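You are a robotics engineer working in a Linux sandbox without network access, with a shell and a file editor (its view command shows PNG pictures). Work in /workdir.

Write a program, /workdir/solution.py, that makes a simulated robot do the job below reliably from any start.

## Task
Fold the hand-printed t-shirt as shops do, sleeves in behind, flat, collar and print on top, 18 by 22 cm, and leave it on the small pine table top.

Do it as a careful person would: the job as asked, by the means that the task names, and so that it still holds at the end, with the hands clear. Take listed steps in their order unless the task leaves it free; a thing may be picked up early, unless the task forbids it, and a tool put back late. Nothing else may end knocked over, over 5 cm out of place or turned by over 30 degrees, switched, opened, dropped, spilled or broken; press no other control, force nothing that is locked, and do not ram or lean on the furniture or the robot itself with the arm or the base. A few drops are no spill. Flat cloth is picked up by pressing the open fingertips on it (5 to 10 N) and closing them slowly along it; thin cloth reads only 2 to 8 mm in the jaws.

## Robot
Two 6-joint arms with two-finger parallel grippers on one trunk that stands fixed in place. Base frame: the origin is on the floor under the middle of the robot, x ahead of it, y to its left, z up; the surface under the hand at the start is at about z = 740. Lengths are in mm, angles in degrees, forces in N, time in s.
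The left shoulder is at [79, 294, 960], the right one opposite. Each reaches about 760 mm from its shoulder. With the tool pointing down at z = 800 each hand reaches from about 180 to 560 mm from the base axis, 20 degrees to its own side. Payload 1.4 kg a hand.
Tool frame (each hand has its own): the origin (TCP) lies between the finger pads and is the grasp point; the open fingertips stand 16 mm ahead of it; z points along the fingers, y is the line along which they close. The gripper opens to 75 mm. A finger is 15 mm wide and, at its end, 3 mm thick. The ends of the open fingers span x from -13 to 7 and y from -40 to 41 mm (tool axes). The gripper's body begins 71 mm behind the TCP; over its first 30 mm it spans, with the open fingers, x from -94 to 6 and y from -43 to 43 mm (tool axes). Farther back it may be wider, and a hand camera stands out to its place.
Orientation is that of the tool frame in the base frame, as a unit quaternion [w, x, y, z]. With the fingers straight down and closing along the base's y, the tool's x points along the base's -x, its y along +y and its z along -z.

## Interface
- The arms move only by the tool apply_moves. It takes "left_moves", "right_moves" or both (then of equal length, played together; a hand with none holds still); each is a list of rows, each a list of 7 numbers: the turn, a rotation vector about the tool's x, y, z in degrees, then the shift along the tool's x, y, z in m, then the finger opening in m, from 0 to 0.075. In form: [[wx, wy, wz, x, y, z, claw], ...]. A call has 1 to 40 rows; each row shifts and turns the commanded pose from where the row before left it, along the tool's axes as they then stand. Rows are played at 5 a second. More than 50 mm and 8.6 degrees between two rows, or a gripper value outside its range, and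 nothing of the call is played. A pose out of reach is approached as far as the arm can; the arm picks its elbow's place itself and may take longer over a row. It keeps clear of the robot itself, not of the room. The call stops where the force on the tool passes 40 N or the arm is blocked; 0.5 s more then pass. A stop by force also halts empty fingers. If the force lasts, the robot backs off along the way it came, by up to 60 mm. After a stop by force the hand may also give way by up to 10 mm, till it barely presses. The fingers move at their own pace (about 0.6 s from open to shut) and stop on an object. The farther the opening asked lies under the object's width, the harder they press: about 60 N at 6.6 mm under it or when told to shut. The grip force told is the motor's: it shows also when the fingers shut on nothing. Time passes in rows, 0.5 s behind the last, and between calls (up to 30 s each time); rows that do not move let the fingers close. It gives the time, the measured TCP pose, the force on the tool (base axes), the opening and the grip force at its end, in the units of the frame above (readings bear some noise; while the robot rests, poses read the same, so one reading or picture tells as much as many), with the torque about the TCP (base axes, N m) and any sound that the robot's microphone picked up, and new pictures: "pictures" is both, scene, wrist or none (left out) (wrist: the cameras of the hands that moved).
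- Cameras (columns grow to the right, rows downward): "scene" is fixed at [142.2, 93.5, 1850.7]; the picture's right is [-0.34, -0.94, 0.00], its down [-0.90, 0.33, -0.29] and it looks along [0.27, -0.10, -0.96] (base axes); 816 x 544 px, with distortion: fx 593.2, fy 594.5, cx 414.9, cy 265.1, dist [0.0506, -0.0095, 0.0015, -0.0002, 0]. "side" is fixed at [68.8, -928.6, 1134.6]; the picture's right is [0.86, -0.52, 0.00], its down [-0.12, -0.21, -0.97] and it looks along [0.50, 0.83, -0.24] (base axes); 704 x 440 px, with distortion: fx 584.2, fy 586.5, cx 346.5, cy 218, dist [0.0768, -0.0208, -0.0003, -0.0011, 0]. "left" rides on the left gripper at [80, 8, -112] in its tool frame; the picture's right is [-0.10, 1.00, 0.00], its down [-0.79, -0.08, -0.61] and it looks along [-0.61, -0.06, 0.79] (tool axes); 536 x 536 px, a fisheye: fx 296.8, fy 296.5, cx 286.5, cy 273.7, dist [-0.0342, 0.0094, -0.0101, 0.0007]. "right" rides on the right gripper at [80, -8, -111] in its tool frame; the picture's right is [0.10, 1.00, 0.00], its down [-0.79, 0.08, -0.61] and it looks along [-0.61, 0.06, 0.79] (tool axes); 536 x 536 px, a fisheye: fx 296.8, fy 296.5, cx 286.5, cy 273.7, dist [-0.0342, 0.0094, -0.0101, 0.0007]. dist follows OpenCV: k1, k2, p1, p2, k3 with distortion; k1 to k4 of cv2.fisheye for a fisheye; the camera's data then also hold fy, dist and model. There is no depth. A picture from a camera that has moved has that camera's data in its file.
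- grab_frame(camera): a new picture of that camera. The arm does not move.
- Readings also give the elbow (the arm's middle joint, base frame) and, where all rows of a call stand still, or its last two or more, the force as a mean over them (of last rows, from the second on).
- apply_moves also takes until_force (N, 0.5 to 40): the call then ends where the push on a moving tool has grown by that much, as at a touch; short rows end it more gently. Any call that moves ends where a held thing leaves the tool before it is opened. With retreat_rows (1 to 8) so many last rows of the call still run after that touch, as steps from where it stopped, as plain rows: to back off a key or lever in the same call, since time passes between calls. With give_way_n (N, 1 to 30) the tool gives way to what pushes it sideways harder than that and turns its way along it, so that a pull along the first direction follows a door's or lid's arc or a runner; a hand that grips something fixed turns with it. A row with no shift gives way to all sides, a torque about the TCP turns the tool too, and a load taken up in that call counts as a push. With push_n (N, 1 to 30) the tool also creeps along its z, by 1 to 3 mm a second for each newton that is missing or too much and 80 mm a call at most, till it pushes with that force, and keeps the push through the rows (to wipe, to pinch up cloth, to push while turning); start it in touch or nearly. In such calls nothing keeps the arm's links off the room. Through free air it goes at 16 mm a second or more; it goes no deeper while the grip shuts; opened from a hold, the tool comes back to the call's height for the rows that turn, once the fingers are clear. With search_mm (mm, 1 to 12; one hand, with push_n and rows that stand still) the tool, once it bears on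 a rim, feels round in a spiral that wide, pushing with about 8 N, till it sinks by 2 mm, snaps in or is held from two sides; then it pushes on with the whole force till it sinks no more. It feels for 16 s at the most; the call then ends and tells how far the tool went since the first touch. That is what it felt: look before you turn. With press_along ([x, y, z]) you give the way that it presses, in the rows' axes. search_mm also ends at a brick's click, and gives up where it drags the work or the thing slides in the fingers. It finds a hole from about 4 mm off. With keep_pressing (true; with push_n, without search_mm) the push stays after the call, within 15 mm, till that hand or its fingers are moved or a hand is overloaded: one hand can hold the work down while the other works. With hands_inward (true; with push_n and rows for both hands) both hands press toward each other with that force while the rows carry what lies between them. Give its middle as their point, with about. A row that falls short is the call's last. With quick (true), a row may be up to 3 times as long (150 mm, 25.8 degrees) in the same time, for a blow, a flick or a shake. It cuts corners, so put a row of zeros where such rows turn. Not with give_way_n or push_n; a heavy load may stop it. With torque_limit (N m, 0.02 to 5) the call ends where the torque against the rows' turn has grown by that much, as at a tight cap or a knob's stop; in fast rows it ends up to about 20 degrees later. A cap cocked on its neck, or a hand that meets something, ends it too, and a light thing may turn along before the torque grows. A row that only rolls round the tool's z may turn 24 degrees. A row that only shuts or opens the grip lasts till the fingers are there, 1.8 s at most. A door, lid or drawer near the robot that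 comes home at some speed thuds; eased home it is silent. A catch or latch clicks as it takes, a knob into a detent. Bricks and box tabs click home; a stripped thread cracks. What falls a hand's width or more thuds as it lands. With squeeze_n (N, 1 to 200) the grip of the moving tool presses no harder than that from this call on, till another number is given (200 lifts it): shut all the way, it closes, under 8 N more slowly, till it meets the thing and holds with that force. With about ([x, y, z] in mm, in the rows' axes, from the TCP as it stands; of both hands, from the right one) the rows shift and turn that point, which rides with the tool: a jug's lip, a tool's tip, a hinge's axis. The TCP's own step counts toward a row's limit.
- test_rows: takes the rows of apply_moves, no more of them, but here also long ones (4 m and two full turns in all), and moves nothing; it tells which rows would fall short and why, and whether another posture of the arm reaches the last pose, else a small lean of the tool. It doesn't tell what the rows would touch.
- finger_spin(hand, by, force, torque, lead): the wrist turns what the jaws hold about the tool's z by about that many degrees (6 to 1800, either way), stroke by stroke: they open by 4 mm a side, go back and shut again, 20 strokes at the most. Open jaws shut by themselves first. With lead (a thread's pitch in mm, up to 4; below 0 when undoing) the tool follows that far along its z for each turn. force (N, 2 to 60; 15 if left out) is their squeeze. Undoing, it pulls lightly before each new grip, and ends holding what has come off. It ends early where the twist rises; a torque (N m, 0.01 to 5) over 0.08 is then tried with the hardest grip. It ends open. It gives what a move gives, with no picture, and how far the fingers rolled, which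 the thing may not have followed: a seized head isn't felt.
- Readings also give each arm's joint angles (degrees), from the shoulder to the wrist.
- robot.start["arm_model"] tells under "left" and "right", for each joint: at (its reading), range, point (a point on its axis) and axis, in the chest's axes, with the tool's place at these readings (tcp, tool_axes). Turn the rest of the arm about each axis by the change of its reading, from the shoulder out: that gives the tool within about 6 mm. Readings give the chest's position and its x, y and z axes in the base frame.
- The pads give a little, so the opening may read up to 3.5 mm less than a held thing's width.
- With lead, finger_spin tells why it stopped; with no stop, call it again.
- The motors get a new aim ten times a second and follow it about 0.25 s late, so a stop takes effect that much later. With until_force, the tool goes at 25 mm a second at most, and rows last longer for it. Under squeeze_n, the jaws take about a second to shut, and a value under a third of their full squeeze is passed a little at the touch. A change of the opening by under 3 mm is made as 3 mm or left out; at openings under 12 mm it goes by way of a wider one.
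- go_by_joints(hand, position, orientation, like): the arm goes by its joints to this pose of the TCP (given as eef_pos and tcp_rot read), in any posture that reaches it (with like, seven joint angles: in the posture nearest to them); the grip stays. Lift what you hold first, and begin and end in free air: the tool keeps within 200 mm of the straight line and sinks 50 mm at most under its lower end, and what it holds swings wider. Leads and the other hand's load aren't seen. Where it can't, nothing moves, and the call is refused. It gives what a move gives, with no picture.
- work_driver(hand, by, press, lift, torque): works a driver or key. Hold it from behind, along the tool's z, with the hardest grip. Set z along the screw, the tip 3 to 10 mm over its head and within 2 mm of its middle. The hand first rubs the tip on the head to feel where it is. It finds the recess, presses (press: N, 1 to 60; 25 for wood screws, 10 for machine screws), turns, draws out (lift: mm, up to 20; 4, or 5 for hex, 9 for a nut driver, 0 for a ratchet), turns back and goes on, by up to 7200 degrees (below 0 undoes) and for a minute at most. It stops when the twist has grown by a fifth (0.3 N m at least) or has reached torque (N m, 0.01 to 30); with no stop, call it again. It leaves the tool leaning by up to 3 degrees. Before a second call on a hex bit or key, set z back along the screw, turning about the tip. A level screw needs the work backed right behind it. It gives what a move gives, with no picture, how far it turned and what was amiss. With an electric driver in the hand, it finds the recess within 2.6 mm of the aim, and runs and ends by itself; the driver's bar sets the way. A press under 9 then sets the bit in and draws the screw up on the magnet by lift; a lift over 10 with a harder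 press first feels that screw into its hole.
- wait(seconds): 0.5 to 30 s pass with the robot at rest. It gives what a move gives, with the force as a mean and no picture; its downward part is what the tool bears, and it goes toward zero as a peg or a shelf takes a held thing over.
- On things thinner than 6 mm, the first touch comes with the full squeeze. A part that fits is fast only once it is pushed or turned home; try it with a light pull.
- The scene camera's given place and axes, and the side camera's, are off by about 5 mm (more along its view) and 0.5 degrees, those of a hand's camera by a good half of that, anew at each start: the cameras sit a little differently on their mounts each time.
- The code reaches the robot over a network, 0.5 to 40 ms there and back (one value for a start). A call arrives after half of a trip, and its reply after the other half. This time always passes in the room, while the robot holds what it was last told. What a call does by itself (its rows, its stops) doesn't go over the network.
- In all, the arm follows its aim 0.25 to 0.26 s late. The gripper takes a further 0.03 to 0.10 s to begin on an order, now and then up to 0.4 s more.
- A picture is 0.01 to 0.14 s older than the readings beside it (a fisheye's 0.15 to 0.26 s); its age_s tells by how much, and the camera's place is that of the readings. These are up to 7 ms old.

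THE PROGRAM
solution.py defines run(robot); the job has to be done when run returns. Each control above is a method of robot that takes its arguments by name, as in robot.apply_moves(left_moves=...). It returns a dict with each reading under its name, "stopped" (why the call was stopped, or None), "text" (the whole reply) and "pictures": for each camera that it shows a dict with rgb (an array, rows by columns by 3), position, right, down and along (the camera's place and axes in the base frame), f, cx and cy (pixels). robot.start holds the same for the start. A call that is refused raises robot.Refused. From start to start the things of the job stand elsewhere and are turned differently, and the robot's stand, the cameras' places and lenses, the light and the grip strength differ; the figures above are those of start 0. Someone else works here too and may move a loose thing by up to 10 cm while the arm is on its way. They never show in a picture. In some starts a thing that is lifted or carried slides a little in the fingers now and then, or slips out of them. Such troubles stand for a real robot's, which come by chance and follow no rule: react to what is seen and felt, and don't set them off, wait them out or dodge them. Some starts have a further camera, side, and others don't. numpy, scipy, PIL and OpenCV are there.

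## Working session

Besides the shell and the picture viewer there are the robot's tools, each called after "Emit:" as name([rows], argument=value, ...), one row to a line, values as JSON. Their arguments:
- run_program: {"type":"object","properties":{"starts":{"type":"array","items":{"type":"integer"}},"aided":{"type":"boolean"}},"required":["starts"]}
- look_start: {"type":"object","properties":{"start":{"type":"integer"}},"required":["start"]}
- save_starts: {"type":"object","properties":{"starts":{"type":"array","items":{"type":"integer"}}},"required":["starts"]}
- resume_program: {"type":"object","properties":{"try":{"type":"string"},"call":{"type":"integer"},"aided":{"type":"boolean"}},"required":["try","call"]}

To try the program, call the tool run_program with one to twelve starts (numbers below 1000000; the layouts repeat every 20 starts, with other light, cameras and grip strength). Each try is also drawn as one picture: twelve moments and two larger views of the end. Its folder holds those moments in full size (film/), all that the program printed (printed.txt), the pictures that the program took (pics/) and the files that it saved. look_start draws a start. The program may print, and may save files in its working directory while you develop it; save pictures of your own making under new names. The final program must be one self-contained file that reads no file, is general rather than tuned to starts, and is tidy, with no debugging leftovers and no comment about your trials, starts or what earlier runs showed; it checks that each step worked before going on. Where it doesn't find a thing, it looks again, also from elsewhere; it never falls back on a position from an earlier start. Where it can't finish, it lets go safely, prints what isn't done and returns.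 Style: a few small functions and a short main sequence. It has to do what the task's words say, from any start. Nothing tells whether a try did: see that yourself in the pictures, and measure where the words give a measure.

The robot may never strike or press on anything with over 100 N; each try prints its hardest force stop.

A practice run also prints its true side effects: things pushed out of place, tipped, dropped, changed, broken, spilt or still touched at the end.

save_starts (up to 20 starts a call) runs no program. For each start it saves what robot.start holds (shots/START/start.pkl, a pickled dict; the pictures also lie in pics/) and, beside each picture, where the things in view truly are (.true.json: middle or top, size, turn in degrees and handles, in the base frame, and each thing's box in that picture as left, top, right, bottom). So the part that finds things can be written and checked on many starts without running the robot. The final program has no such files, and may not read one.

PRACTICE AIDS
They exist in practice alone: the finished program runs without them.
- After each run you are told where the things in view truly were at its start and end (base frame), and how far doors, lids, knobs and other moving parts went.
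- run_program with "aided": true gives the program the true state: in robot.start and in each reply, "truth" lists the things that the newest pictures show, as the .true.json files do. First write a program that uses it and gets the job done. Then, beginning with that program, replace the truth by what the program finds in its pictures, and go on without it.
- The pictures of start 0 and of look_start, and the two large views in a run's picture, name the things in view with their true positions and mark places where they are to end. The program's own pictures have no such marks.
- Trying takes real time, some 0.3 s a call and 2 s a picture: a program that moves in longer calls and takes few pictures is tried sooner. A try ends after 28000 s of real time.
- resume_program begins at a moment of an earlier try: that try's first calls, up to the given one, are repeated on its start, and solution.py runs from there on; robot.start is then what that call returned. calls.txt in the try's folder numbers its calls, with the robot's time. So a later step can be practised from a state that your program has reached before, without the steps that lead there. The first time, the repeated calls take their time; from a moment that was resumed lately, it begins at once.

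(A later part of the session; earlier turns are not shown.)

Emit:
run_program(starts=[0,5,6,9,14,18], aided=true)

```text
start 0: the program ran to its end; ended at 42 s after 30 calls; force stops 0; side effects: none; picture: runs/004_start0/film.png
truly, at the start (base frame, mm): small pine table top top [520.0, -39.0, 740.0], turned -90.0 degrees; hand-printed t-shirt middle [479.0, -14.0, 742.0], its own corners (two of the hem, then the upper outer ends) [[226.0, -145.0, 742.0], [274.0, 184.0, 742.0], [629.0, 219.0, 743.0], [556.0, -280.0, 743.0]], the middle of its top edge [680.0, -43.0, 742.0], 100% lying open; red boat layer middle [345.0, -549.0, 791.0], turned -90.0 degrees
truly, at the end (base frame, mm): small pine table top top [520.0, -39.0, 740.0], turned -90.0 degrees; hand-printed t-shirt middle [479.0, -14.0, 742.0], its own corners (two of the hem, then the upper outer ends) [[226.0, -145.0, 742.0], [274.0, 184.0, 742.0], [629.0, 219.0, 743.0], [556.0, -280.0, 743.0]], the middle of its top edge [680.0, -43.0, 742.0], 100% lying open; red boat layer middle [345.0, -549.0, 791.0], turned -90.0 degrees; green dune layer middle [389.0, -549.0, 791.0], turned -90.0 degrees; yellow sky layer middle [429.0, -549.0, 791.0], turned -90.0 degrees; blue wave layer middle [471.0, -549.0, 791.0], turned -90.0 degrees; layer stand middle [450.0, -549.0, 751.0], turned -90.0 degrees; white window layer middle [511.0, -549.0, 791.0], turned -90.0 degrees; tunnel card plinth middle [425.0, -739.0, 750.0], turned -90.0 degrees; purple cliff layer middle [555.0, -549.0, 791.0], turned -90.0 degrees
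6 -0.5 -0.1] F [-0.2, -1.1, 0.6] M [-0.01, 0.03, 0.02] gap 35.0 grip 0.1 q [36.6, 28.2, 0.0, 116.7, 34.4, 89.8, -8.3]
[25 ] t=34.8 real=61 stop=None
    left pos [300.4 130.1 786.4] err [0.4 0.1 1.4] rerr [-0.1 -0.7  0.1] F [-1.3, 0.6, -0.1] M [-0.02, -0.01, 0.0] gap 35.0 grip 0.1 q [35.9, 38.3, 0.0, 102.6, 54.8, 78.8, -55.5]
    right pos [ 300.7 -129.6  786.5] err [0.7 0.4 1.5] rerr [ 0.2 -1.  -0.3] F [-1.7, -0.7, -0.9] M [0.01, -0.01, -0.02] gap 35.0 grip 0.0 q [35.9, 38.1, 0.0, 102.8, 54.4, 78.7, -55.4]
[26 ] t=35.5 real=65 stop=None
    left pos [300.4 130.1 786.4] err [0.4 0.1 1.4] rerr [-0.1 -0.7  0.2] F [-1.1, 0.8, 1.3] M [0.02, -0.03, 0.04] gap 35.0 grip 0.1 q [35.9, 38.3, 0.0, 102.6, 54.8, 78.8, -55.5]
    right pos [ 300.7 -129.6  786.6] err [0.7 0.4 1.6] rerr [ 0.2 -1.  -0.4] F [-1.3, -0.8, 0.2] M [0.01, 0.0, 0.05] gap 35.0 grip 0.1 q [35.9, 38.1, 0.0, 102.8, 54.4, 78.8, -55.3]
[27 ] t=37.5 real=66 stop=None
    left pos [398.5 200.6 894.1] err [-1.5  0.6 -5.9] rerr [ 0.   1.  -0.6] F [-0.8, -0.3, -1.1] M [-0.01, -0.02, -0.01] gap 35.0 grip 0.0 q [19.3, 29.4, 0.0, 87.2, 64.3, 89.6, -26.3]
    right pos [ 397.4 -198.   894.9] err [-2.6  2.  -5.1] rerr [-0.2  0.8  0.4] F [-1.1, -0.7, -1.3] M [0.03, -0.01, 0.01] gap 35.0 grip 0.1 q [19.8, 29.2, 0.0, 87.3, 64.2, 89.9, -25.6]
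[28 ] t=38.2 real=68 stop=None
    left pos [398.8 200.6 894.2] err [-1.2  0.6 -5.8] rerr [-0.1  0.9 -0.6] F [-0.4, -0.1, -0.9] M [-0.01, -0.03, -0.02] gap 35.0 grip 0.1 q [19.3, 29.4, 0.0, 87.2, 64.2, 89.6, -26.4]
    right pos [ 397.7 -198.3  895. ] err [-2.3  1.7 -5. ] rerr [-0.2  0.7  0.4] F [-1.2, 0.4, -1.2] M [0.02, 0.0, 0.03] gap 35.0 grip 0.1 q [19.8, 29.2, 0.0, 87.3, 64.2, 89.9, -25.6]
[29 up] t=39.1 real=69 stop=None
    left pos [398.8 200.6 894.3] err [-1.2  0.6 -5.7] rerr [-0.1  0.9 -0.6] F [0.5, -0.1, 0.0] M [0.0, 0.0, -0.03] gap 35.0 grip 0.0 q [19.3, 29.4, 0.0, 87.2, 64.2, 89.6, -26.4]
    right pos [ 397.7 -198.3  895. ] err [-2.3  1.7 -5. ] rerr [-0.2  0.7  0.4] F [-1.1, 0.2, -1.8] M [0.06, 0.0, 0.01] gap 35.0 grip 0.2 q [19.8, 29.2, 0.0, 87.3, 64.2, 89.9, -25.6]
[30 park] t=42.0 real=71 stop=None
    left pos [ 199.8  517.9 1000.7] err [-0.2 -2.1  0.7] rerr [ 0.2  0.1 -0.5] F [-0.5, -1.5, -1.1] M [0.02, -0.01, 0.0] gap 35.0 grip 0.0 q [-56.1, 6.6, 0.0, 92.9, 80.4, 90.2, -6.6]
    right pos [ 196.  -519.2  998.6] err [-4.   0.8 -1.4] rerr [-0.2 -0.3  0.3] F [-1.2, 1.9, -1.1] M [-0.03, -0.01, -0.02] gap 35.0 grip 0.0 q [-57.0, 6.2, 0.0, 93.8, 79.7, 89.9, -7.3]

start 5: the program ran to its end; ended at 42 s after 30 calls; force stops 0; side effects: none; picture: runs/004_start5/film.png
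truly, at the start (base frame, mm): small pine table top top [470.0, -39.0, 740.0], turned -90.0 degrees; hand-printed t-shirt middle [474.0, -1.0, 742.0], its own corners (two of the hem, then the upper outer ends) [[281.0, -211.0, 742.0], [213.0, 115.0, 742.0], [534.0, 269.0, 743.0], [638.0, -224.0, 743.0]], the middle of its top edge [673.0, 41.0, 742.0], 100% lying open
truly, at the end (base frame, mm): small pine table top top [470.0, -39.0, 740.0], turned -90.0 degrees; hand-printed t-shirt middle [474.0, -1.0, 742.0], its own corners (two of the hem, then the upper outer ends) [[281.0, -211.0, 742.0], [213.0, 115.0, 742.0], [534.0, 269.0, 742.0], [638.0, -224.0, 743.0]], the middle of its top edge [673.0, 41.0, 742.0], 100% lying open; red boat layer middle [295.0, -549.0, 791.0], turned -90.0 degrees; green dune layer middle [339.0, -549.0, 791.0], turned -90.0 degrees; yellow sky layer middle [379.0, -549.0, 791.0], turned -90.0 degrees; blue wave layer middle [421.0, -549.0, 791.0], turned -90.0 degrees; layer stand middle [400.0, -549.0, 751.0], turned -90.0 degrees; white window layer middle [461.0, -549.0, 791.0], turned -90.0 degrees; tunnel card plinth middle [375.0, -739.0, 750.0], turned -90.0 degrees; purple cliff layer middle [505.0, -549.0, 791.0], turned -90.0 degrees
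.3 -0.2  0.4] F [-1.1, -0.9, 0.7] M [0.04, -0.02, 0.0] gap 35.0 grip 0.0 q [36.4, 28.3, 0.0, 116.3, 35.0, 89.8, -9.0]
[25 ] t=35.0 real=61 stop=None
    left pos [299.9 129.6 787.1] err [-0.1 -0.4  2.1] rerr [-0.1 -0.5 -0.1] F [-1.4, 1.1, 0.5] M [-0.04, -0.01, 0.01] gap 35.0 grip 0.1 q [36.0, 38.4, 0.0, 102.4, 55.1, 78.7, -55.7]
    right pos [ 301.  -130.7  786.6] err [ 1.  -0.7  1.6] rerr [-0.1 -0.9 -0.1] F [-0.2, -0.9, -0.2] M [-0.02, -0.01, -0.02] gap 35.0 grip 0.1 q [35.8, 38.2, 0.0, 102.7, 54.7, 79.0, -55.6]
[26 ] t=35.8 real=64 stop=None
    left pos [300.3 129.9 786.9] err [ 0.3 -0.1  1.9] rerr [-0.1 -0.5  0. ] F [-1.8, 0.1, 1.1] M [0.0, -0.03, 0.0] gap 35.0 grip 0.0 q [35.9, 38.5, 0.0, 102.4, 55.1, 78.6, -55.7]
    right pos [ 301.  -130.7  786.5] err [ 1.  -0.7  1.5] rerr [-0.1 -0.9 -0.1] F [-1.6, 0.1, 1.7] M [0.0, 0.0, 0.0] gap 35.0 grip 0.2 q [35.9, 38.2, 0.0, 102.7, 54.7, 79.0, -55.6]
[27 ] t=37.7 real=66 stop=None
    left pos [395.6 197.2 892. ] err [-4.4 -2.8 -8. ] rerr [ 0.2  1.1 -0.4] F [-1.3, 0.5, -0.4] M [-0.02, -0.02, -0.02] gap 35.0 grip 0.0 q [20.0, 29.4, 0.0, 87.8, 63.9, 89.8, -25.3]
    right pos [ 398.7 -199.4  895.9] err [-1.3  0.6 -4.1] rerr [0.1 0.6 0.6] F [2.0, 0.1, -0.8] M [0.0, -0.01, -0.01] gap 35.0 grip 0.0 q [19.5, 29.1, 0.0, 87.3, 64.1, 89.7, -26.1]
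[28 ] t=38.5 real=68 stop=None
    left pos [395.4 197.2 892.1] err [-4.6 -2.8 -7.9] rerr [ 0.2  1.1 -0.4] F [0.3, 0.5, -0.2] M [-0.03, -0.02, -0.01] gap 35.0 grip 0.1 q [20.0, 29.4, 0.0, 87.8, 64.0, 89.7, -25.3]
    right pos [ 398.4 -199.6  895.9] err [-1.6  0.4 -4.1] rerr [0.1 0.7 0.5] F [-0.5, 0.8, -0.6] M [0.05, -0.04, 0.0] gap 35.0 grip 0.1 q [19.5, 29.1, 0.0, 87.2, 64.3, 89.6, -26.1]
[29 up] t=39.3 real=69 stop=None
    left pos [395.4 197.2 892.2] err [-4.6 -2.8 -7.8] rerr [ 0.2  1.1 -0.4] F [-0.5, -0.6, -0.5] M [-0.02, -0.03, -0.02] gap 35.0 grip 0.1 q [20.0, 29.4, 0.0, 87.8, 64.0, 89.7, -25.3]
    right pos [ 398.4 -199.6  896. ] err [-1.6  0.4 -4. ] rerr [0.1 0.7 0.5] F [0.2, -0.4, -1.3] M [0.04, -0.06, -0.01] gap 35.0 grip 0.0 q [19.5, 29.1, 0.0, 87.2, 64.3, 89.7, -26.1]
[30 park] t=42.2 real=71 stop=None
    left pos [199.3 519.6 999.3] err [-0.7 -0.4 -0.7] rerr [ 0.2  0.1 -0.7] F [-1.1, -1.2, -1.0] M [0.0, 0.01, -0.07] gap 35.0 grip 0.1 q [-56.3, 6.8, 0.0, 93.0, 80.1, 90.2, -7.0]
    right pos [ 200.3 -519.8  998.6] err [ 0.3  0.2 -1.4] rerr [-0.5 -0.3  0.5] F [-2.2, 2.0, -1.3] M [-0.03, -0.03, 0.02] gap 35.0 grip 0.0 q [-56.3, 6.7, 0.0, 93.2, 79.7, 90.0, -6.8]

start 6: the program ran to its end; ended at 42 s after 30 calls; force stops 0; side effects: none; picture: runs/004_start6/film.png
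truly, at the start (base frame, mm): small pine table top top [520.0, -39.0, 740.0], turned -90.0 degrees; hand-printed t-shirt middle [518.0, -67.0, 742.0], its own corners (two of the hem, then the upper outer ends) [[262.0, -192.0, 742.0], [318.0, 136.0, 742.0], [674.0, 162.0, 743.0], [588.0, -335.0, 743.0]], the middle of its top edge [718.0, -102.0, 742.0], 100% lying open
truly, at the end (base frame, mm): small pine table top top [520.0, -39.0, 740.0], turned -90.0 degrees; hand-printed t-shirt middle [518.0, -67.0, 742.0], its own corners (two of the hem, then the upper outer ends) [[262.0, -192.0, 742.0], [318.0, 136.0, 742.0], [674.0, 162.0, 743.0], [588.0, -335.0, 743.0]], the middle of its top edge [718.0, -102.0, 742.0], 100% lying open; red boat layer middle [345.0, -550.0, 791.0], turned -90.0 degrees; green dune layer middle [388.0, -549.0, 791.0], turned -90.0 degrees; yellow sky layer middle [429.0, -550.0, 791.0], turned -90.0 degrees; blue wave layer middle [471.0, -550.0, 791.0], turned -90.0 degrees; layer stand middle [450.0, -550.0, 751.0], turned -90.0 degrees; white window layer middle [511.0, -549.0, 791.0], turned -90.0 degrees; tunnel card plinth middle [425.0, -739.0, 750.0], turned -90.0 degrees; purple cliff layer middle [555.0, -549.0, 791.0], turned -90.0 degrees
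  0.3] F [-1.0, -0.5, -0.3] M [-0.03, 0.02, 0.01] gap 35.1 grip 0.1 q [36.3, 28.1, 0.0, 116.9, 34.3, 89.6, -9.0]
[25 ] t=34.9 real=59 stop=None
    left pos [300.5 131.  786.9] err [0.5 1.  1.9] rerr [-0.1 -0.8  0.1] F [-1.5, 0.8, 0.7] M [0.02, -0.02, 0.01] gap 35.1 grip 0.0 q [35.8, 38.1, 0.0, 102.9, 54.8, 78.8, -55.7]
    right pos [ 299.8 -130.6  786.1] err [-0.2 -0.6  1.1] rerr [-0.2 -0.5  0. ] F [-1.7, -1.1, -0.6] M [0.0, 0.0, 0.0] gap 35.1 grip 0.1 q [35.9, 38.5, 0.0, 102.6, 55.0, 78.9, -55.5]
[26 ] t=35.6 real=62 stop=None
    left pos [300.2 130.8 787. ] err [0.2 0.8 2. ] rerr [-0.1 -0.8  0.1] F [-0.6, 0.3, 0.7] M [0.02, -0.02, -0.03] gap 35.1 grip 0.0 q [35.8, 38.1, 0.0, 102.9, 54.7, 78.8, -55.7]
    right pos [ 299.8 -130.6  786.1] err [-0.2 -0.6  1.1] rerr [-0.2 -0.6 -0.1] F [-1.5, -0.5, -0.1] M [-0.01, -0.04, 0.02] gap 35.1 grip 0.0 q [35.9, 38.5, 0.0, 102.6, 55.0, 78.9, -55.5]
[27 ] t=37.6 real=64 stop=None
    left pos [397.1 199.7 894.6] err [-2.9 -0.3 -5.4] rerr [ 0.   1.  -0.5] F [-0.1, -0.4, -1.2] M [0.0, -0.01, -0.04] gap 35.1 grip 0.1 q [19.6, 29.2, 0.0, 87.4, 64.4, 89.7, -26.0]
    right pos [ 397.1 -200.1  893.9] err [-2.9 -0.1 -6.1] rerr [-0.2  1.1  0.6] F [-0.8, 0.0, -0.9] M [0.04, -0.03, -0.01] gap 35.1 grip 0.0 q [19.6, 29.4, 0.0, 87.3, 64.5, 89.8, -26.0]
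[28 ] t=38.3 real=66 stop=None
    left pos [397.2 199.7 894.7] err [-2.8 -0.3 -5.3] rerr [ 0.   1.  -0.5] F [-0.1, -0.4, -0.2] M [-0.01, -0.01, -0.01] gap 35.1 grip 0.1 q [19.6, 29.2, 0.0, 87.4, 64.4, 89.7, -26.0]
    right pos [ 397.2 -200.   893.9] err [-2.8  0.  -6.1] rerr [-0.1  1.2  0.6] F [-1.1, 0.3, -0.5] M [0.03, -0.05, 0.02] gap 35.1 grip 0.0 q [19.6, 29.4, 0.0, 87.3, 64.4, 89.8, -26.0]
[29 up] t=39.1 real=67 stop=None
    left pos [397.3 199.7 894.8] err [-2.7 -0.3 -5.2] rerr [ 0.   1.  -0.5] F [0.5, 0.0, -1.1] M [-0.07, 0.02, -0.02] gap 35.1 grip 0.0 q [19.6, 29.2, 0.0, 87.3, 64.4, 89.7, -26.0]
    right pos [ 397.3 -200.   894. ] err [-2.7  0.  -6. ] rerr [-0.2  1.   0.6] F [-0.9, 0.4, -1.7] M [0.0, -0.02, 0.01] gap 35.1 grip 0.1 q [19.6, 29.4, 0.0, 87.3, 64.4, 89.8, -26.0]
[30 park] t=42.1 real=69 stop=None
    left pos [197.  520.2 999.5] err [-3.   0.2 -0.5] rerr [ 0.3  0.1 -0.5] F [-0.1, -1.1, -1.1] M [0.02, 0.02, -0.03] gap 35.1 grip 0.2 q [-56.7, 6.7, 0.0, 93.1, 80.1, 90.3, -7.2]
    right pos [ 198.7 -518.7  999.2] err [-1.3  1.3 -0.8] rerr [-0.2 -0.1  0.5] F [-0.1, 0.3, -1.1] M [-0.03, -0.03, 0.0] gap 35.1 grip 0.1 q [-56.4, 6.6, 0.0, 93.2, 80.0, 90.1, -6.9]

start 9: the program crashed; ended at 0 s after 1 calls; force stops 0; side effects: none; picture: runs/004_start9/film.png
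truly, at the start (base frame, mm): small pine table top top [420.0, -39.0, 740.0], turned -90.0 degrees; hand-printed t-shirt middle [437.0, -2.0, 742.0], its own corners (two of the hem, then the upper outer ends) [[195.0, -152.0, 742.0], [218.0, 180.0, 742.0], [569.0, 242.0, 743.0], [534.0, -262.0, 743.0]], the middle of its top edge [639.0, -16.0, 742.0], 100% lying open
truly, at the end (base frame, mm): small pine table top top [420.0, -39.0, 740.0], turned -90.0 degrees; hand-printed t-shirt middle [437.0, -2.0, 742.0], its own corners (two of the hem, then the upper outer ends) [[195.0, -152.0, 742.0], [218.0, 180.0, 742.0], [569.0, 242.0, 743.0], [534.0, -262.0, 743.0]], the middle of its top edge [639.0, -16.0, 742.0], 100% lying open
Traceback (most recent call last):
  File "solution.py", line 67, in run
    park(g,pictures='scene')
    ~~~~^^^^^^^^^^^^^^^^^^^^
  File "solution.py", line 62, in park
    g.move({h:(np.r_[g.cmd[h][0][:2],max(900,g.cmd[h][0][2])],None,None) for h in HANDS},tag='up')
    ~~~~~~^^^^^^^^^^^^^^^^^^^^^^^^^^^^^^^^^^^^^^^^^^^^^^^^^^^^^^^^^^^^^^^^^^^^^^^^^^^^^^^^^^^^^^^^
  File "solution.py", line 42, in move
    return s.play(paths,tag=tag,**kw)
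           ~~~~~~^^^^^^^^^^^^^^^^^^^^
  File "solution.py", line 30, in play
    s.r=s.robot.apply_moves(**args,**kw); s.n+=1
        ~~~~~~~~~~~~~~~~~~~^^^^^^^^^^^^^
Refused: 0.0751 is not a number from 0 to 0.075

start 14: the program ran to its end; ended at 42 s after 30 calls; force stops 0; side effects: none; picture: runs/004_start14/film.png
truly, at the start (base frame, mm): small pine table top top [470.0, -39.0, 740.0], turned -90.0 degrees; hand-printed t-shirt middle [475.0, -9.0, 742.0], its own corners (two of the hem, then the upper outer ends) [[295.0, -231.0, 742.0], [208.0, 91.0, 742.0], [519.0, 264.0, 743.0], [652.0, -223.0, 743.0]], the middle of its top edge [671.0, 44.0, 742.0], 100% lying open
truly, at the end (base frame, mm): small pine table top top [470.0, -39.0, 740.0], turned -90.0 degrees; hand-printed t-shirt middle [475.0, -9.0, 742.0], its own corners (two of the hem, then the upper outer ends) [[295.0, -231.0, 742.0], [208.0, 91.0, 742.0], [519.0, 264.0, 743.0], [652.0, -223.0, 742.0]], the middle of its top edge [671.0, 44.0, 742.0], 100% lying open; red boat layer middle [295.0, -549.0, 791.0], turned -90.0 degrees; green dune layer middle [339.0, -549.0, 791.0], turned -90.0 degrees; yellow sky layer middle [379.0, -549.0, 791.0], turned -90.0 degrees; blue wave layer middle [421.0, -549.0, 791.0], turned -90.0 degrees; layer stand middle [400.0, -549.0, 751.0], turned -90.0 degrees; white window layer middle [461.0, -549.0, 791.0], turned -90.0 degrees; purple cliff layer middle [505.0, -549.0, 791.0], turned -90.0 degrees; tunnel card plinth middle [375.0, -739.0, 750.0], turned -90.0 degrees
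.4  0. ] F [-1.9, -1.1, 0.9] M [0.02, 0.01, 0.01] gap 35.0 grip 0.0 q [36.5, 27.8, 0.0, 116.9, 34.7, 89.7, -8.6]
[25 ] t=34.8 real=66 stop=None
    left pos [299.7 129.5 786.4] err [-0.3 -0.5  1.4] rerr [ 0.  -0.4  0.1] F [-1.7, 1.4, 0.4] M [0.02, -0.01, 0.02] gap 35.0 grip 0.1 q [35.9, 38.5, 0.0, 102.4, 55.2, 78.6, -55.6]
    right pos [ 299.4 -130.4  787.2] err [-0.6 -0.4  2.2] rerr [ 0.1 -0.8 -0.2] F [-2.0, -1.2, 0.6] M [0.02, -0.03, 0.01] gap 35.0 grip 0.1 q [35.9, 38.0, 0.0, 102.9, 54.8, 78.8, -55.4]
[26 ] t=35.5 real=69 stop=None
    left pos [299.9 129.6 786.4] err [-0.1 -0.4  1.4] rerr [-0.1 -0.4  0. ] F [-1.5, 0.8, 1.1] M [0.01, -0.04, -0.01] gap 35.0 grip 0.0 q [35.9, 38.6, 0.0, 102.3, 55.2, 78.6, -55.7]
    right pos [ 299.7 -130.1  787.3] err [-0.3 -0.1  2.3] rerr [ 0.1 -0.8 -0.2] F [-2.3, -0.2, 1.0] M [0.02, -0.02, -0.02] gap 35.0 grip 0.0 q [35.9, 38.0, 0.0, 102.9, 54.7, 78.8, -55.4]
[27 ] t=37.5 real=71 stop=None
    left pos [399.4 197.5 893.9] err [-0.6 -2.5 -6.1] rerr [ 0.1  0.8 -0.6] F [-1.9, 0.1, -0.8] M [0.0, 0.01, -0.05] gap 35.0 grip 0.0 q [19.8, 29.8, 0.0, 86.6, 64.4, 89.9, -25.8]
    right pos [ 395.9 -198.2  894.4] err [-4.1  1.8 -5.6] rerr [-0.1  0.8  0.5] F [-1.3, -1.3, -0.5] M [0.06, -0.01, 0.0] gap 35.0 grip 0.0 q [19.9, 29.0, 0.0, 87.8, 64.0, 89.8, -25.8]
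[28 ] t=38.2 real=73 stop=None
    left pos [399.6 197.5 894. ] err [-0.4 -2.5 -6. ] rerr [ 0.1  0.8 -0.6] F [0.3, 0.3, -1.3] M [-0.05, -0.02, -0.01] gap 35.0 grip 0.1 q [19.8, 29.8, 0.0, 86.6, 64.4, 89.8, -25.8]
    right pos [ 396.  -198.1  894.4] err [-4.   1.9 -5.6] rerr [-0.1  0.8  0.5] F [-1.1, -0.4, -0.1] M [0.03, 0.02, 0.01] gap 35.0 grip 0.1 q [19.9, 29.0, 0.0, 87.8, 64.0, 89.8, -25.8]
[29 up] t=39.0 real=74 stop=None
    left pos [399.7 197.5 894. ] err [-0.3 -2.5 -6. ] rerr [ 0.1  0.8 -0.6] F [-0.3, -0.4, 0.2] M [-0.02, 0.0, 0.0] gap 35.0 grip 0.1 q [19.8, 29.8, 0.0, 86.6, 64.4, 89.8, -25.8]
    right pos [ 396.1 -198.1  894.5] err [-3.9  1.9 -5.5] rerr [-0.1  0.8  0.5] F [0.2, 0.1, -0.1] M [0.01, 0.03, 0.0] gap 35.0 grip 0.0 q [19.9, 29.0, 0.0, 87.8, 64.0, 89.8, -25.8]
[30 park] t=41.9 real=76 stop=None
    left pos [ 199.   522.  1000.8] err [-1.   2.   0.8] rerr [ 0.3  0.1 -0.3] F [-0.9, -0.9, -1.3] M [0.03, -0.01, 0.02] gap 35.0 grip 0.0 q [-56.6, 7.3, 0.0, 92.0, 80.5, 90.3, -6.9]
    right pos [ 199.3 -517.2  998.3] err [-0.7  2.8 -1.7] rerr [-0.1  0.   0.5] F [-1.5, 1.4, -1.7] M [0.01, 0.0, 0.02] gap 35.0 grip 0.0 q [-56.1, 6.5, 0.0, 93.6, 79.9, 90.1, -6.6]

start 18: the program ran to its end; ended at 42 s after 30 calls; force stops 0; side effects: none; picture: runs/004_start18/film.png
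truly, at the start (base frame, mm): small pine table top top [470.0, -39.0, 740.0], turned -90.0 degrees; hand-printed t-shirt middle [475.0, -94.0, 742.0], its own corners (two of the hem, then the upper outer ends) [[251.0, -269.0, 742.0], [237.0, 63.0, 742.0], [580.0, 163.0, 743.0], [600.0, -341.0, 743.0]], the middle of its top edge [678.0, -85.0, 742.0], 100% lying open
truly, at the end (base frame, mm): small pine table top top [470.0, -39.0, 740.0], turned -90.0 degrees; hand-printed t-shirt middle [475.0, -94.0, 742.0], its own corners (two of the hem, then the upper outer ends) [[251.0, -269.0, 742.0], [237.0, 63.0, 742.0], [580.0, 163.0, 743.0], [600.0, -341.0, 743.0]], the middle of its top edge [678.0, -85.0, 742.0], 100% lying open; red boat layer middle [295.0, -549.0, 791.0], turned -90.0 degrees; green dune layer middle [339.0, -549.0, 791.0], turned -90.0 degrees; yellow sky layer middle [379.0, -549.0, 791.0], turned -90.0 degrees; blue wave layer middle [421.0, -549.0, 791.0], turned -90.0 degrees; layer stand middle [400.0, -549.0, 751.0], turned -90.0 degrees; white window layer middle [461.0, -549.0, 791.0], turned -90.0 degrees; purple cliff layer middle [505.0, -549.0, 791.0], turned -90.0 degrees; tunnel card plinth middle [375.0, -739.0, 750.0], turned -90.0 degrees
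err [ 0.2 -0.3  0.1] F [-1.6, -1.5, 1.0] M [0.02, 0.0, 0.03] gap 35.0 grip 0.1 q [36.5, 28.3, 0.0, 116.4, 34.8, 89.9, -8.7]
[25 ] t=34.3 real=57 stop=None
    left pos [300.3 131.  786.3] err [0.3 1.  1.3] rerr [ 0.  -0.6  0.2] F [-1.4, 0.4, -0.1] M [0.04, -0.03, -0.01] gap 35.0 grip 0.1 q [35.7, 38.4, 0.0, 102.7, 54.8, 78.8, -55.6]
    right pos [ 300.6 -131.   786.2] err [ 0.6 -1.   1.2] rerr [-0.1 -0.7 -0.1] F [-0.9, -2.0, -0.2] M [-0.02, -0.03, -0.03] gap 35.0 grip 0.1 q [35.8, 38.4, 0.0, 102.6, 54.8, 78.9, -55.7]
[26 ] t=35.0 real=61 stop=None
    left pos [300.1 130.7 786.3] err [0.1 0.7 1.3] rerr [-0.1 -0.7  0.2] F [-1.3, 0.6, -0.1] M [-0.01, -0.02, -0.03] gap 35.0 grip 0.0 q [35.8, 38.4, 0.0, 102.7, 54.8, 78.8, -55.6]
    right pos [ 300.6 -131.   786.2] err [ 0.6 -1.   1.2] rerr [-0.1 -0.7 -0.1] F [-0.6, -0.1, 0.4] M [-0.02, -0.04, 0.0] gap 35.0 grip 0.1 q [35.8, 38.4, 0.0, 102.6, 54.8, 78.9, -55.6]
[27 ] t=37.0 real=62 stop=None
    left pos [398.1 198.8 894.1] err [-1.9 -1.2 -5.9] rerr [ 0.2  1.1 -0.8] F [-2.3, 0.6, -0.5] M [-0.02, -0.06, -0.04] gap 35.0 grip 0.1 q [19.7, 29.7, 0.0, 86.8, 64.6, 89.7, -26.1]
    right pos [ 397.6 -197.9  894.2] err [-2.4  2.1 -5.8] rerr [0.1 0.7 0.4] F [1.5, -0.3, -1.9] M [0.03, -0.01, 0.02] gap 35.0 grip 0.1 q [19.8, 29.2, 0.0, 87.5, 64.0, 89.7, -25.6]
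[28 ] t=37.7 real=65 stop=None
    left pos [398.5 198.5 894.8] err [-1.5 -1.5 -5.2] rerr [ 0.   1.  -0.7] F [2.0, -0.2, 0.6] M [-0.02, -0.01, 0.01] gap 35.0 grip 0.1 q [19.6, 29.5, 0.0, 86.8, 64.5, 89.7, -26.1]
    right pos [ 397.5 -198.3  894.4] err [-2.5  1.7 -5.6] rerr [0.1 0.8 0.3] F [-0.1, -0.2, -0.9] M [0.05, -0.03, 0.02] gap 35.0 grip 0.0 q [19.7, 29.2, 0.0, 87.5, 64.0, 89.7, -25.6]
[29 up] t=38.5 real=66 stop=None
    left pos [398.4 198.6 894.8] err [-1.6 -1.4 -5.2] rerr [ 0.   1.  -0.7] F [-0.5, -1.6, 0.4] M [0.0, 0.01, -0.03] gap 35.0 grip 0.1 q [19.6, 29.6, 0.0, 86.8, 64.6, 89.7, -26.1]
    right pos [ 397.5 -198.3  894.5] err [-2.5  1.7 -5.5] rerr [0.1 0.8 0.3] F [-0.2, 0.1, 0.3] M [0.03, 0.0, 0.02] gap 35.0 grip 0.0 q [19.7, 29.2, 0.0, 87.5, 64.0, 89.7, -25.6]
[30 park] t=41.6 real=68 stop=None
    left pos [199.8 519.8 999.8] err [-0.2 -0.2 -0.2] rerr [ 0.2  0.1 -0.5] F [-0.8, -1.0, -1.1] M [0.01, 0.0, -0.05] gap 35.0 grip 0.0 q [-56.3, 7.0, 0.0, 92.7, 80.2, 90.2, -6.7]
    right pos [ 200.8 -518.9 1000.2] err [0.8 1.1 0.2] rerr [-0.2 -0.1  0.5] F [-0.1, -1.0, 0.9] M [0.03, 0.01, 0.01] gap 35.0 grip 0.0 q [-56.1, 6.9, 0.0, 92.7, 80.3, 90.1, -6.5]
```

```bash
cd /workdir; ls runs runs/004_start0; grep -E "^(\[[0-9]|    |stopped|Trace)" runs/004_start0/printed.txt | cut -c1-200 | grep -A2 " \]" | awk 'NR%6>3 || NR%6==0'
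```

```text
runs:
002_start0
003_start0
003_start6
004_start0
004_start14
004_start18
004_start5
004_start6
004_start9

runs/004_start0:
cal.pkl
calls.txt
film
film.png
pics
printed.txt
solution.py
    left pos [201.1 517.7 997.2] err [ 1.1 -2.3 -2.8] rerr [0.1 0.  0.1] F [0.2, -0.5, -0.2] M [0.01, -0.02, -0.03] gap 75.0 grip 0.0 q [-56.0, 6.8, 0.0, 93.4, 79.8, 90.1, -5.9]
--
[3 ] t=6.0 real=7 stop=None
    left pos [325.2 199.8 899.6] err [-4.8 -0.2 -0.4] rerr [-0.1  0.3 -0.2] F [-0.7, 0.2, -0.4] M [-0.01, -0.02, 0.01] gap 35.0 grip 0.1 q [17.9, 14.4, 0.0, 106.9, 58.9, 89.9, 17.7]
    right pos [ 328.1 -199.9  899.3] err [-1.9  0.1 -0.7] rerr [ 0.3 -0.1 -0.1] F [-0.7, -0.8, 0.0] M [0.03, 0.02, -0.03] gap 35.0 grip 0.1 q [17.7, 14.5, 0.0, 106.7, 58.6, 89.8, 17.9]
[5 ] t=7.9 real=10 stop=None
    left pos [331.4 198.3 791.3] err [ 1.4 -1.7  6.3] rerr [-0.3 -0.6  0. ] F [-0.5, -0.2, 1.3] M [-0.01, 0.02, 0.01] gap 35.0 grip 0.0 q [17.8, 26.3, 0.0, 118.1, 34.8, 89.9, 17.8]
    right pos [ 332.6 -199.6  789.1] err [2.6 0.4 4.1] rerr [ 0.5 -0.7 -0.1] F [0.4, 1.0, 1.3] M [-0.04, -0.01, 0.02] gap 35.0 grip 0.1 q [17.5, 26.7, 0.0, 118.2, 34.2, 89.8, 17.6]
[7 ] t=11.6 real=16 stop=None
    left pos [328.  200.8 783.9] err [-2.   0.8 -1.1] rerr [0.2 0.7 0.4] F [0.4, -0.1, -1.0] M [0.03, -0.01, 0.0] gap 35.0 grip 0.1 q [28.0, 24.0, 0.0, 124.4, 32.3, 89.8, -61.6]
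    right pos [ 328.5 -201.4  782.5] err [-1.5 -1.4 -2.5] rerr [-0.1  0.2 -0.7] F [1.7, 0.8, -0.7] M [0.0, 0.02, 0.04] gap 35.0 grip 0.1 q [27.9, 24.0, 0.0, 124.8, 31.5, 90.0, -61.4]
[9 ] t=13.5 real=22 stop=None
    left pos [330.4 221.1 783.5] err [ 0.4  1.1 -1.5] rerr [0.3 0.4 0.2] F [0.1, 0.2, 0.0] M [0.05, 0.03, 0.01] gap 35.0 grip 0.0 q [13.3, 17.5, 0.0, 132.7, 25.3, 70.8, -75.7]
    right pos [ 328.5 -219.2  783.5] err [-1.5  0.8 -1.5] rerr [-0.4  0.1 -0.1] F [1.0, -0.4, -0.6] M [-0.04, 0.01, -0.01] gap 35.0 grip 0.0 q [13.9, 17.1, 0.0, 133.4, 24.7, 71.0, -75.2]
[11 ] t=15.6 real=26 stop=None
    left pos [451.9 200.8 786.9] err [1.9 0.8 1.9] rerr [-0.6 -0.3 -0.2] F [-1.6, 0.5, 0.6] M [-0.06, -0.01, 0.01] gap 35.0 grip 0.0 q [19.9, 42.3, 0.0, 91.9, 45.3, 89.6, -70.3]
    right pos [ 450.9 -200.3  788.4] err [ 0.9 -0.3  3.4] rerr [ 0.5 -0.8 -0.2] F [-1.9, -1.0, 0.4] M [-0.01, -0.01, 0.04] gap 35.0 grip 0.1 q [20.1, 41.7, 0.0, 92.6, 44.8, 89.8, -69.7]
[13 ] t=17.5 real=30 stop=None
    left pos [559.3 198.2 785.5] err [-0.7 -1.8  0.5] rerr [ 0.1 -0.2  0. ] F [-3.7, 0.8, 0.4] M [0.06, -0.04, -0.01] gap 35.0 grip 0.0 q [11.5, 63.5, 0.0, 50.8, 62.3, 75.5, -78.0]
    right pos [ 559.8 -200.5  791. ] err [-0.2 -0.5  6. ] rerr [ 0.1 -0.8  0.1] F [-2.9, -0.7, 0.2] M [0.01, -0.03, -0.01] gap 35.0 grip 0.1 q [11.2, 62.5, 0.0, 51.4, 62.3, 75.4, -78.4]
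[15 ] t=19.6 real=37 stop=None
    left pos [557.3 199.9 777.5] err [-2.7 -0.1 -7.5] rerr [-0.1  1.2 -0.2] F [1.2, -0.6, -0.6] M [0.01, 0.02, -0.03] gap 35.0 grip 0.1 q [18.5, 47.6, 0.0, 90.0, 19.6, 97.2, -73.1]
    right pos [ 556.6 -202.9  776.6] err [-3.4 -2.9 -8.4] rerr [-0.   1.2  0.2] F [1.9, 0.2, -0.4] M [-0.03, 0.0, 0.03] gap 35.0 grip 0.0 q [18.2, 47.5, 0.0, 90.3, 19.5, 97.2, -73.4]
[17 ] t=23.5 real=43 stop=None
    left pos [589.1 129.3 788.4] err [-0.9 -0.7  3.4] rerr [-0.4 -0.3 -0.3] F [-3.4, 0.6, 0.4] M [0.03, 0.01, -0.03] gap 35.0 grip 0.0 q [19.3, 56.4, 0.0, 67.6, 27.1, 99.1, 16.7]
    right pos [ 592.1 -129.9  789.4] err [2.1 0.1 4.4] rerr [ 0.5 -0.6  0. ] F [-1.3, -0.3, 0.0] M [0.03, -0.01, 0.06] gap 35.0 grip 0.0 q [19.2, 56.6, 0.0, 67.1, 27.0, 99.2, 16.8]
[19 ] t=25.6 real=48 stop=None
    left pos [450.2 129.  779. ] err [ 0.2 -1.  -6. ] rerr [ 0.3  0.1 -0.2] F [2.1, 0.2, -0.4] M [0.03, -0.03, -0.01] gap 35.0 grip 0.0 q [21.6, 54.2, 0.0, 71.7, 54.3, 90.2, 21.4]
    right pos [ 448.  -131.4  780.9] err [-2.  -1.4 -4.1] rerr [-0.3  0.3  0.2] F [1.7, 0.6, -1.9] M [0.0, 0.02, 0.02] gap 35.0 grip 0.0 q [21.4, 53.5, 0.0, 72.6, 54.3, 90.3, 21.3]
[21 ] t=29.4 real=52 stop=None
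    left pos [299.9 132.3 781. ] err [-0.1  2.3 -4. ] rerr [0.7 0.5 0.6] F [0.8, -0.3, -0.6] M [-0.03, 0.02, 0.01] gap 35.0 grip 0.1 q [28.4, 16.2, 0.0, 137.3, 12.8, 66.1, -58.0]
    right pos [ 301.8 -131.2  782. ] err [ 1.8 -1.2 -3. ] rerr [-0.5  0.1 -0.5] F [-0.3, 0.6, -1.1] M [0.0, 0.01, 0.01] gap 35.0 grip 0.1 q [28.4, 16.2, 0.0, 137.1, 12.7, 66.1, -58.1]
[23 ] t=32.1 real=57 stop=None
    left pos [299.5 129.6 785.3] err [-0.5 -0.4  0.3] rerr [-0.4 -0.1 -0.4] F [-0.6, 0.6, -0.2] M [-0.05, -0.01, -0.05] gap 35.0 grip 0.0 q [36.6, 28.5, 0.0, 116.5, 34.7, 89.7, -8.8]
    right pos [ 299.9 -129.4  786.1] err [-0.1  0.6  1.1] rerr [ 0.6 -0.5 -0.1] F [-0.2, -1.1, 0.6] M [-0.01, 0.03, 0.02] gap 35.0 grip 0.1 q [36.6, 28.2, 0.0, 116.7, 34.4, 89.8, -8.3]
[25 ] t=34.8 real=61 stop=None
    left pos [300.4 130.1 786.4] err [0.4 0.1 1.4] rerr [-0.1 -0.7  0.2] F [-1.1, 0.8, 1.3] M [0.02, -0.03, 0.04] gap 35.0 grip 0.1 q [35.9, 38.3, 0.0, 102.6, 54.8, 78.8, -55.5]
    right pos [ 300.7 -129.6  786.6] err [0.7 0.4 1.6] rerr [ 0.2 -1.  -0.4] F [-1.3, -0.8, 0.2] M [0.01, 0.0, 0.05] gap 35.0 grip 0.1 q [35.9, 38.1, 0.0, 102.8, 54.4, 78.8, -55.3]
[27 ] t=37.5 real=66 stop=None
    left pos [398.8 200.6 894.2] err [-1.2  0.6 -5.8] rerr [-0.1  0.9 -0.6] F [-0.4, -0.1, -0.9] M [-0.01, -0.03, -0.02] gap 35.0 grip 0.1 q [19.3, 29.4, 0.0, 87.2, 64.2, 89.6, -26.4]
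    right pos [ 397.7 -198.3  895. ] err [-2.3  1.7 -5. ] rerr [-0.2  0.7  0.4] F [-1.2, 0.4, -1.2] M [0.02, 0.0, 0.03] gap 35.0 grip 0.1 q [19.8, 29.2, 0.0, 87.3, 64.2, 89.9, -25.6]
[29 up] t=39.1 real=69 stop=None
    left pos [ 199.8  517.9 1000.7] err [-0.2 -2.1  0.7] rerr [ 0.2  0.1 -0.5] F [-0.5, -1.5, -1.1] M [0.02, -0.01, 0.0] gap 35.0 grip 0.0 q [-56.1, 6.6, 0.0, 92.9, 80.4, 90.2, -6.6]
```

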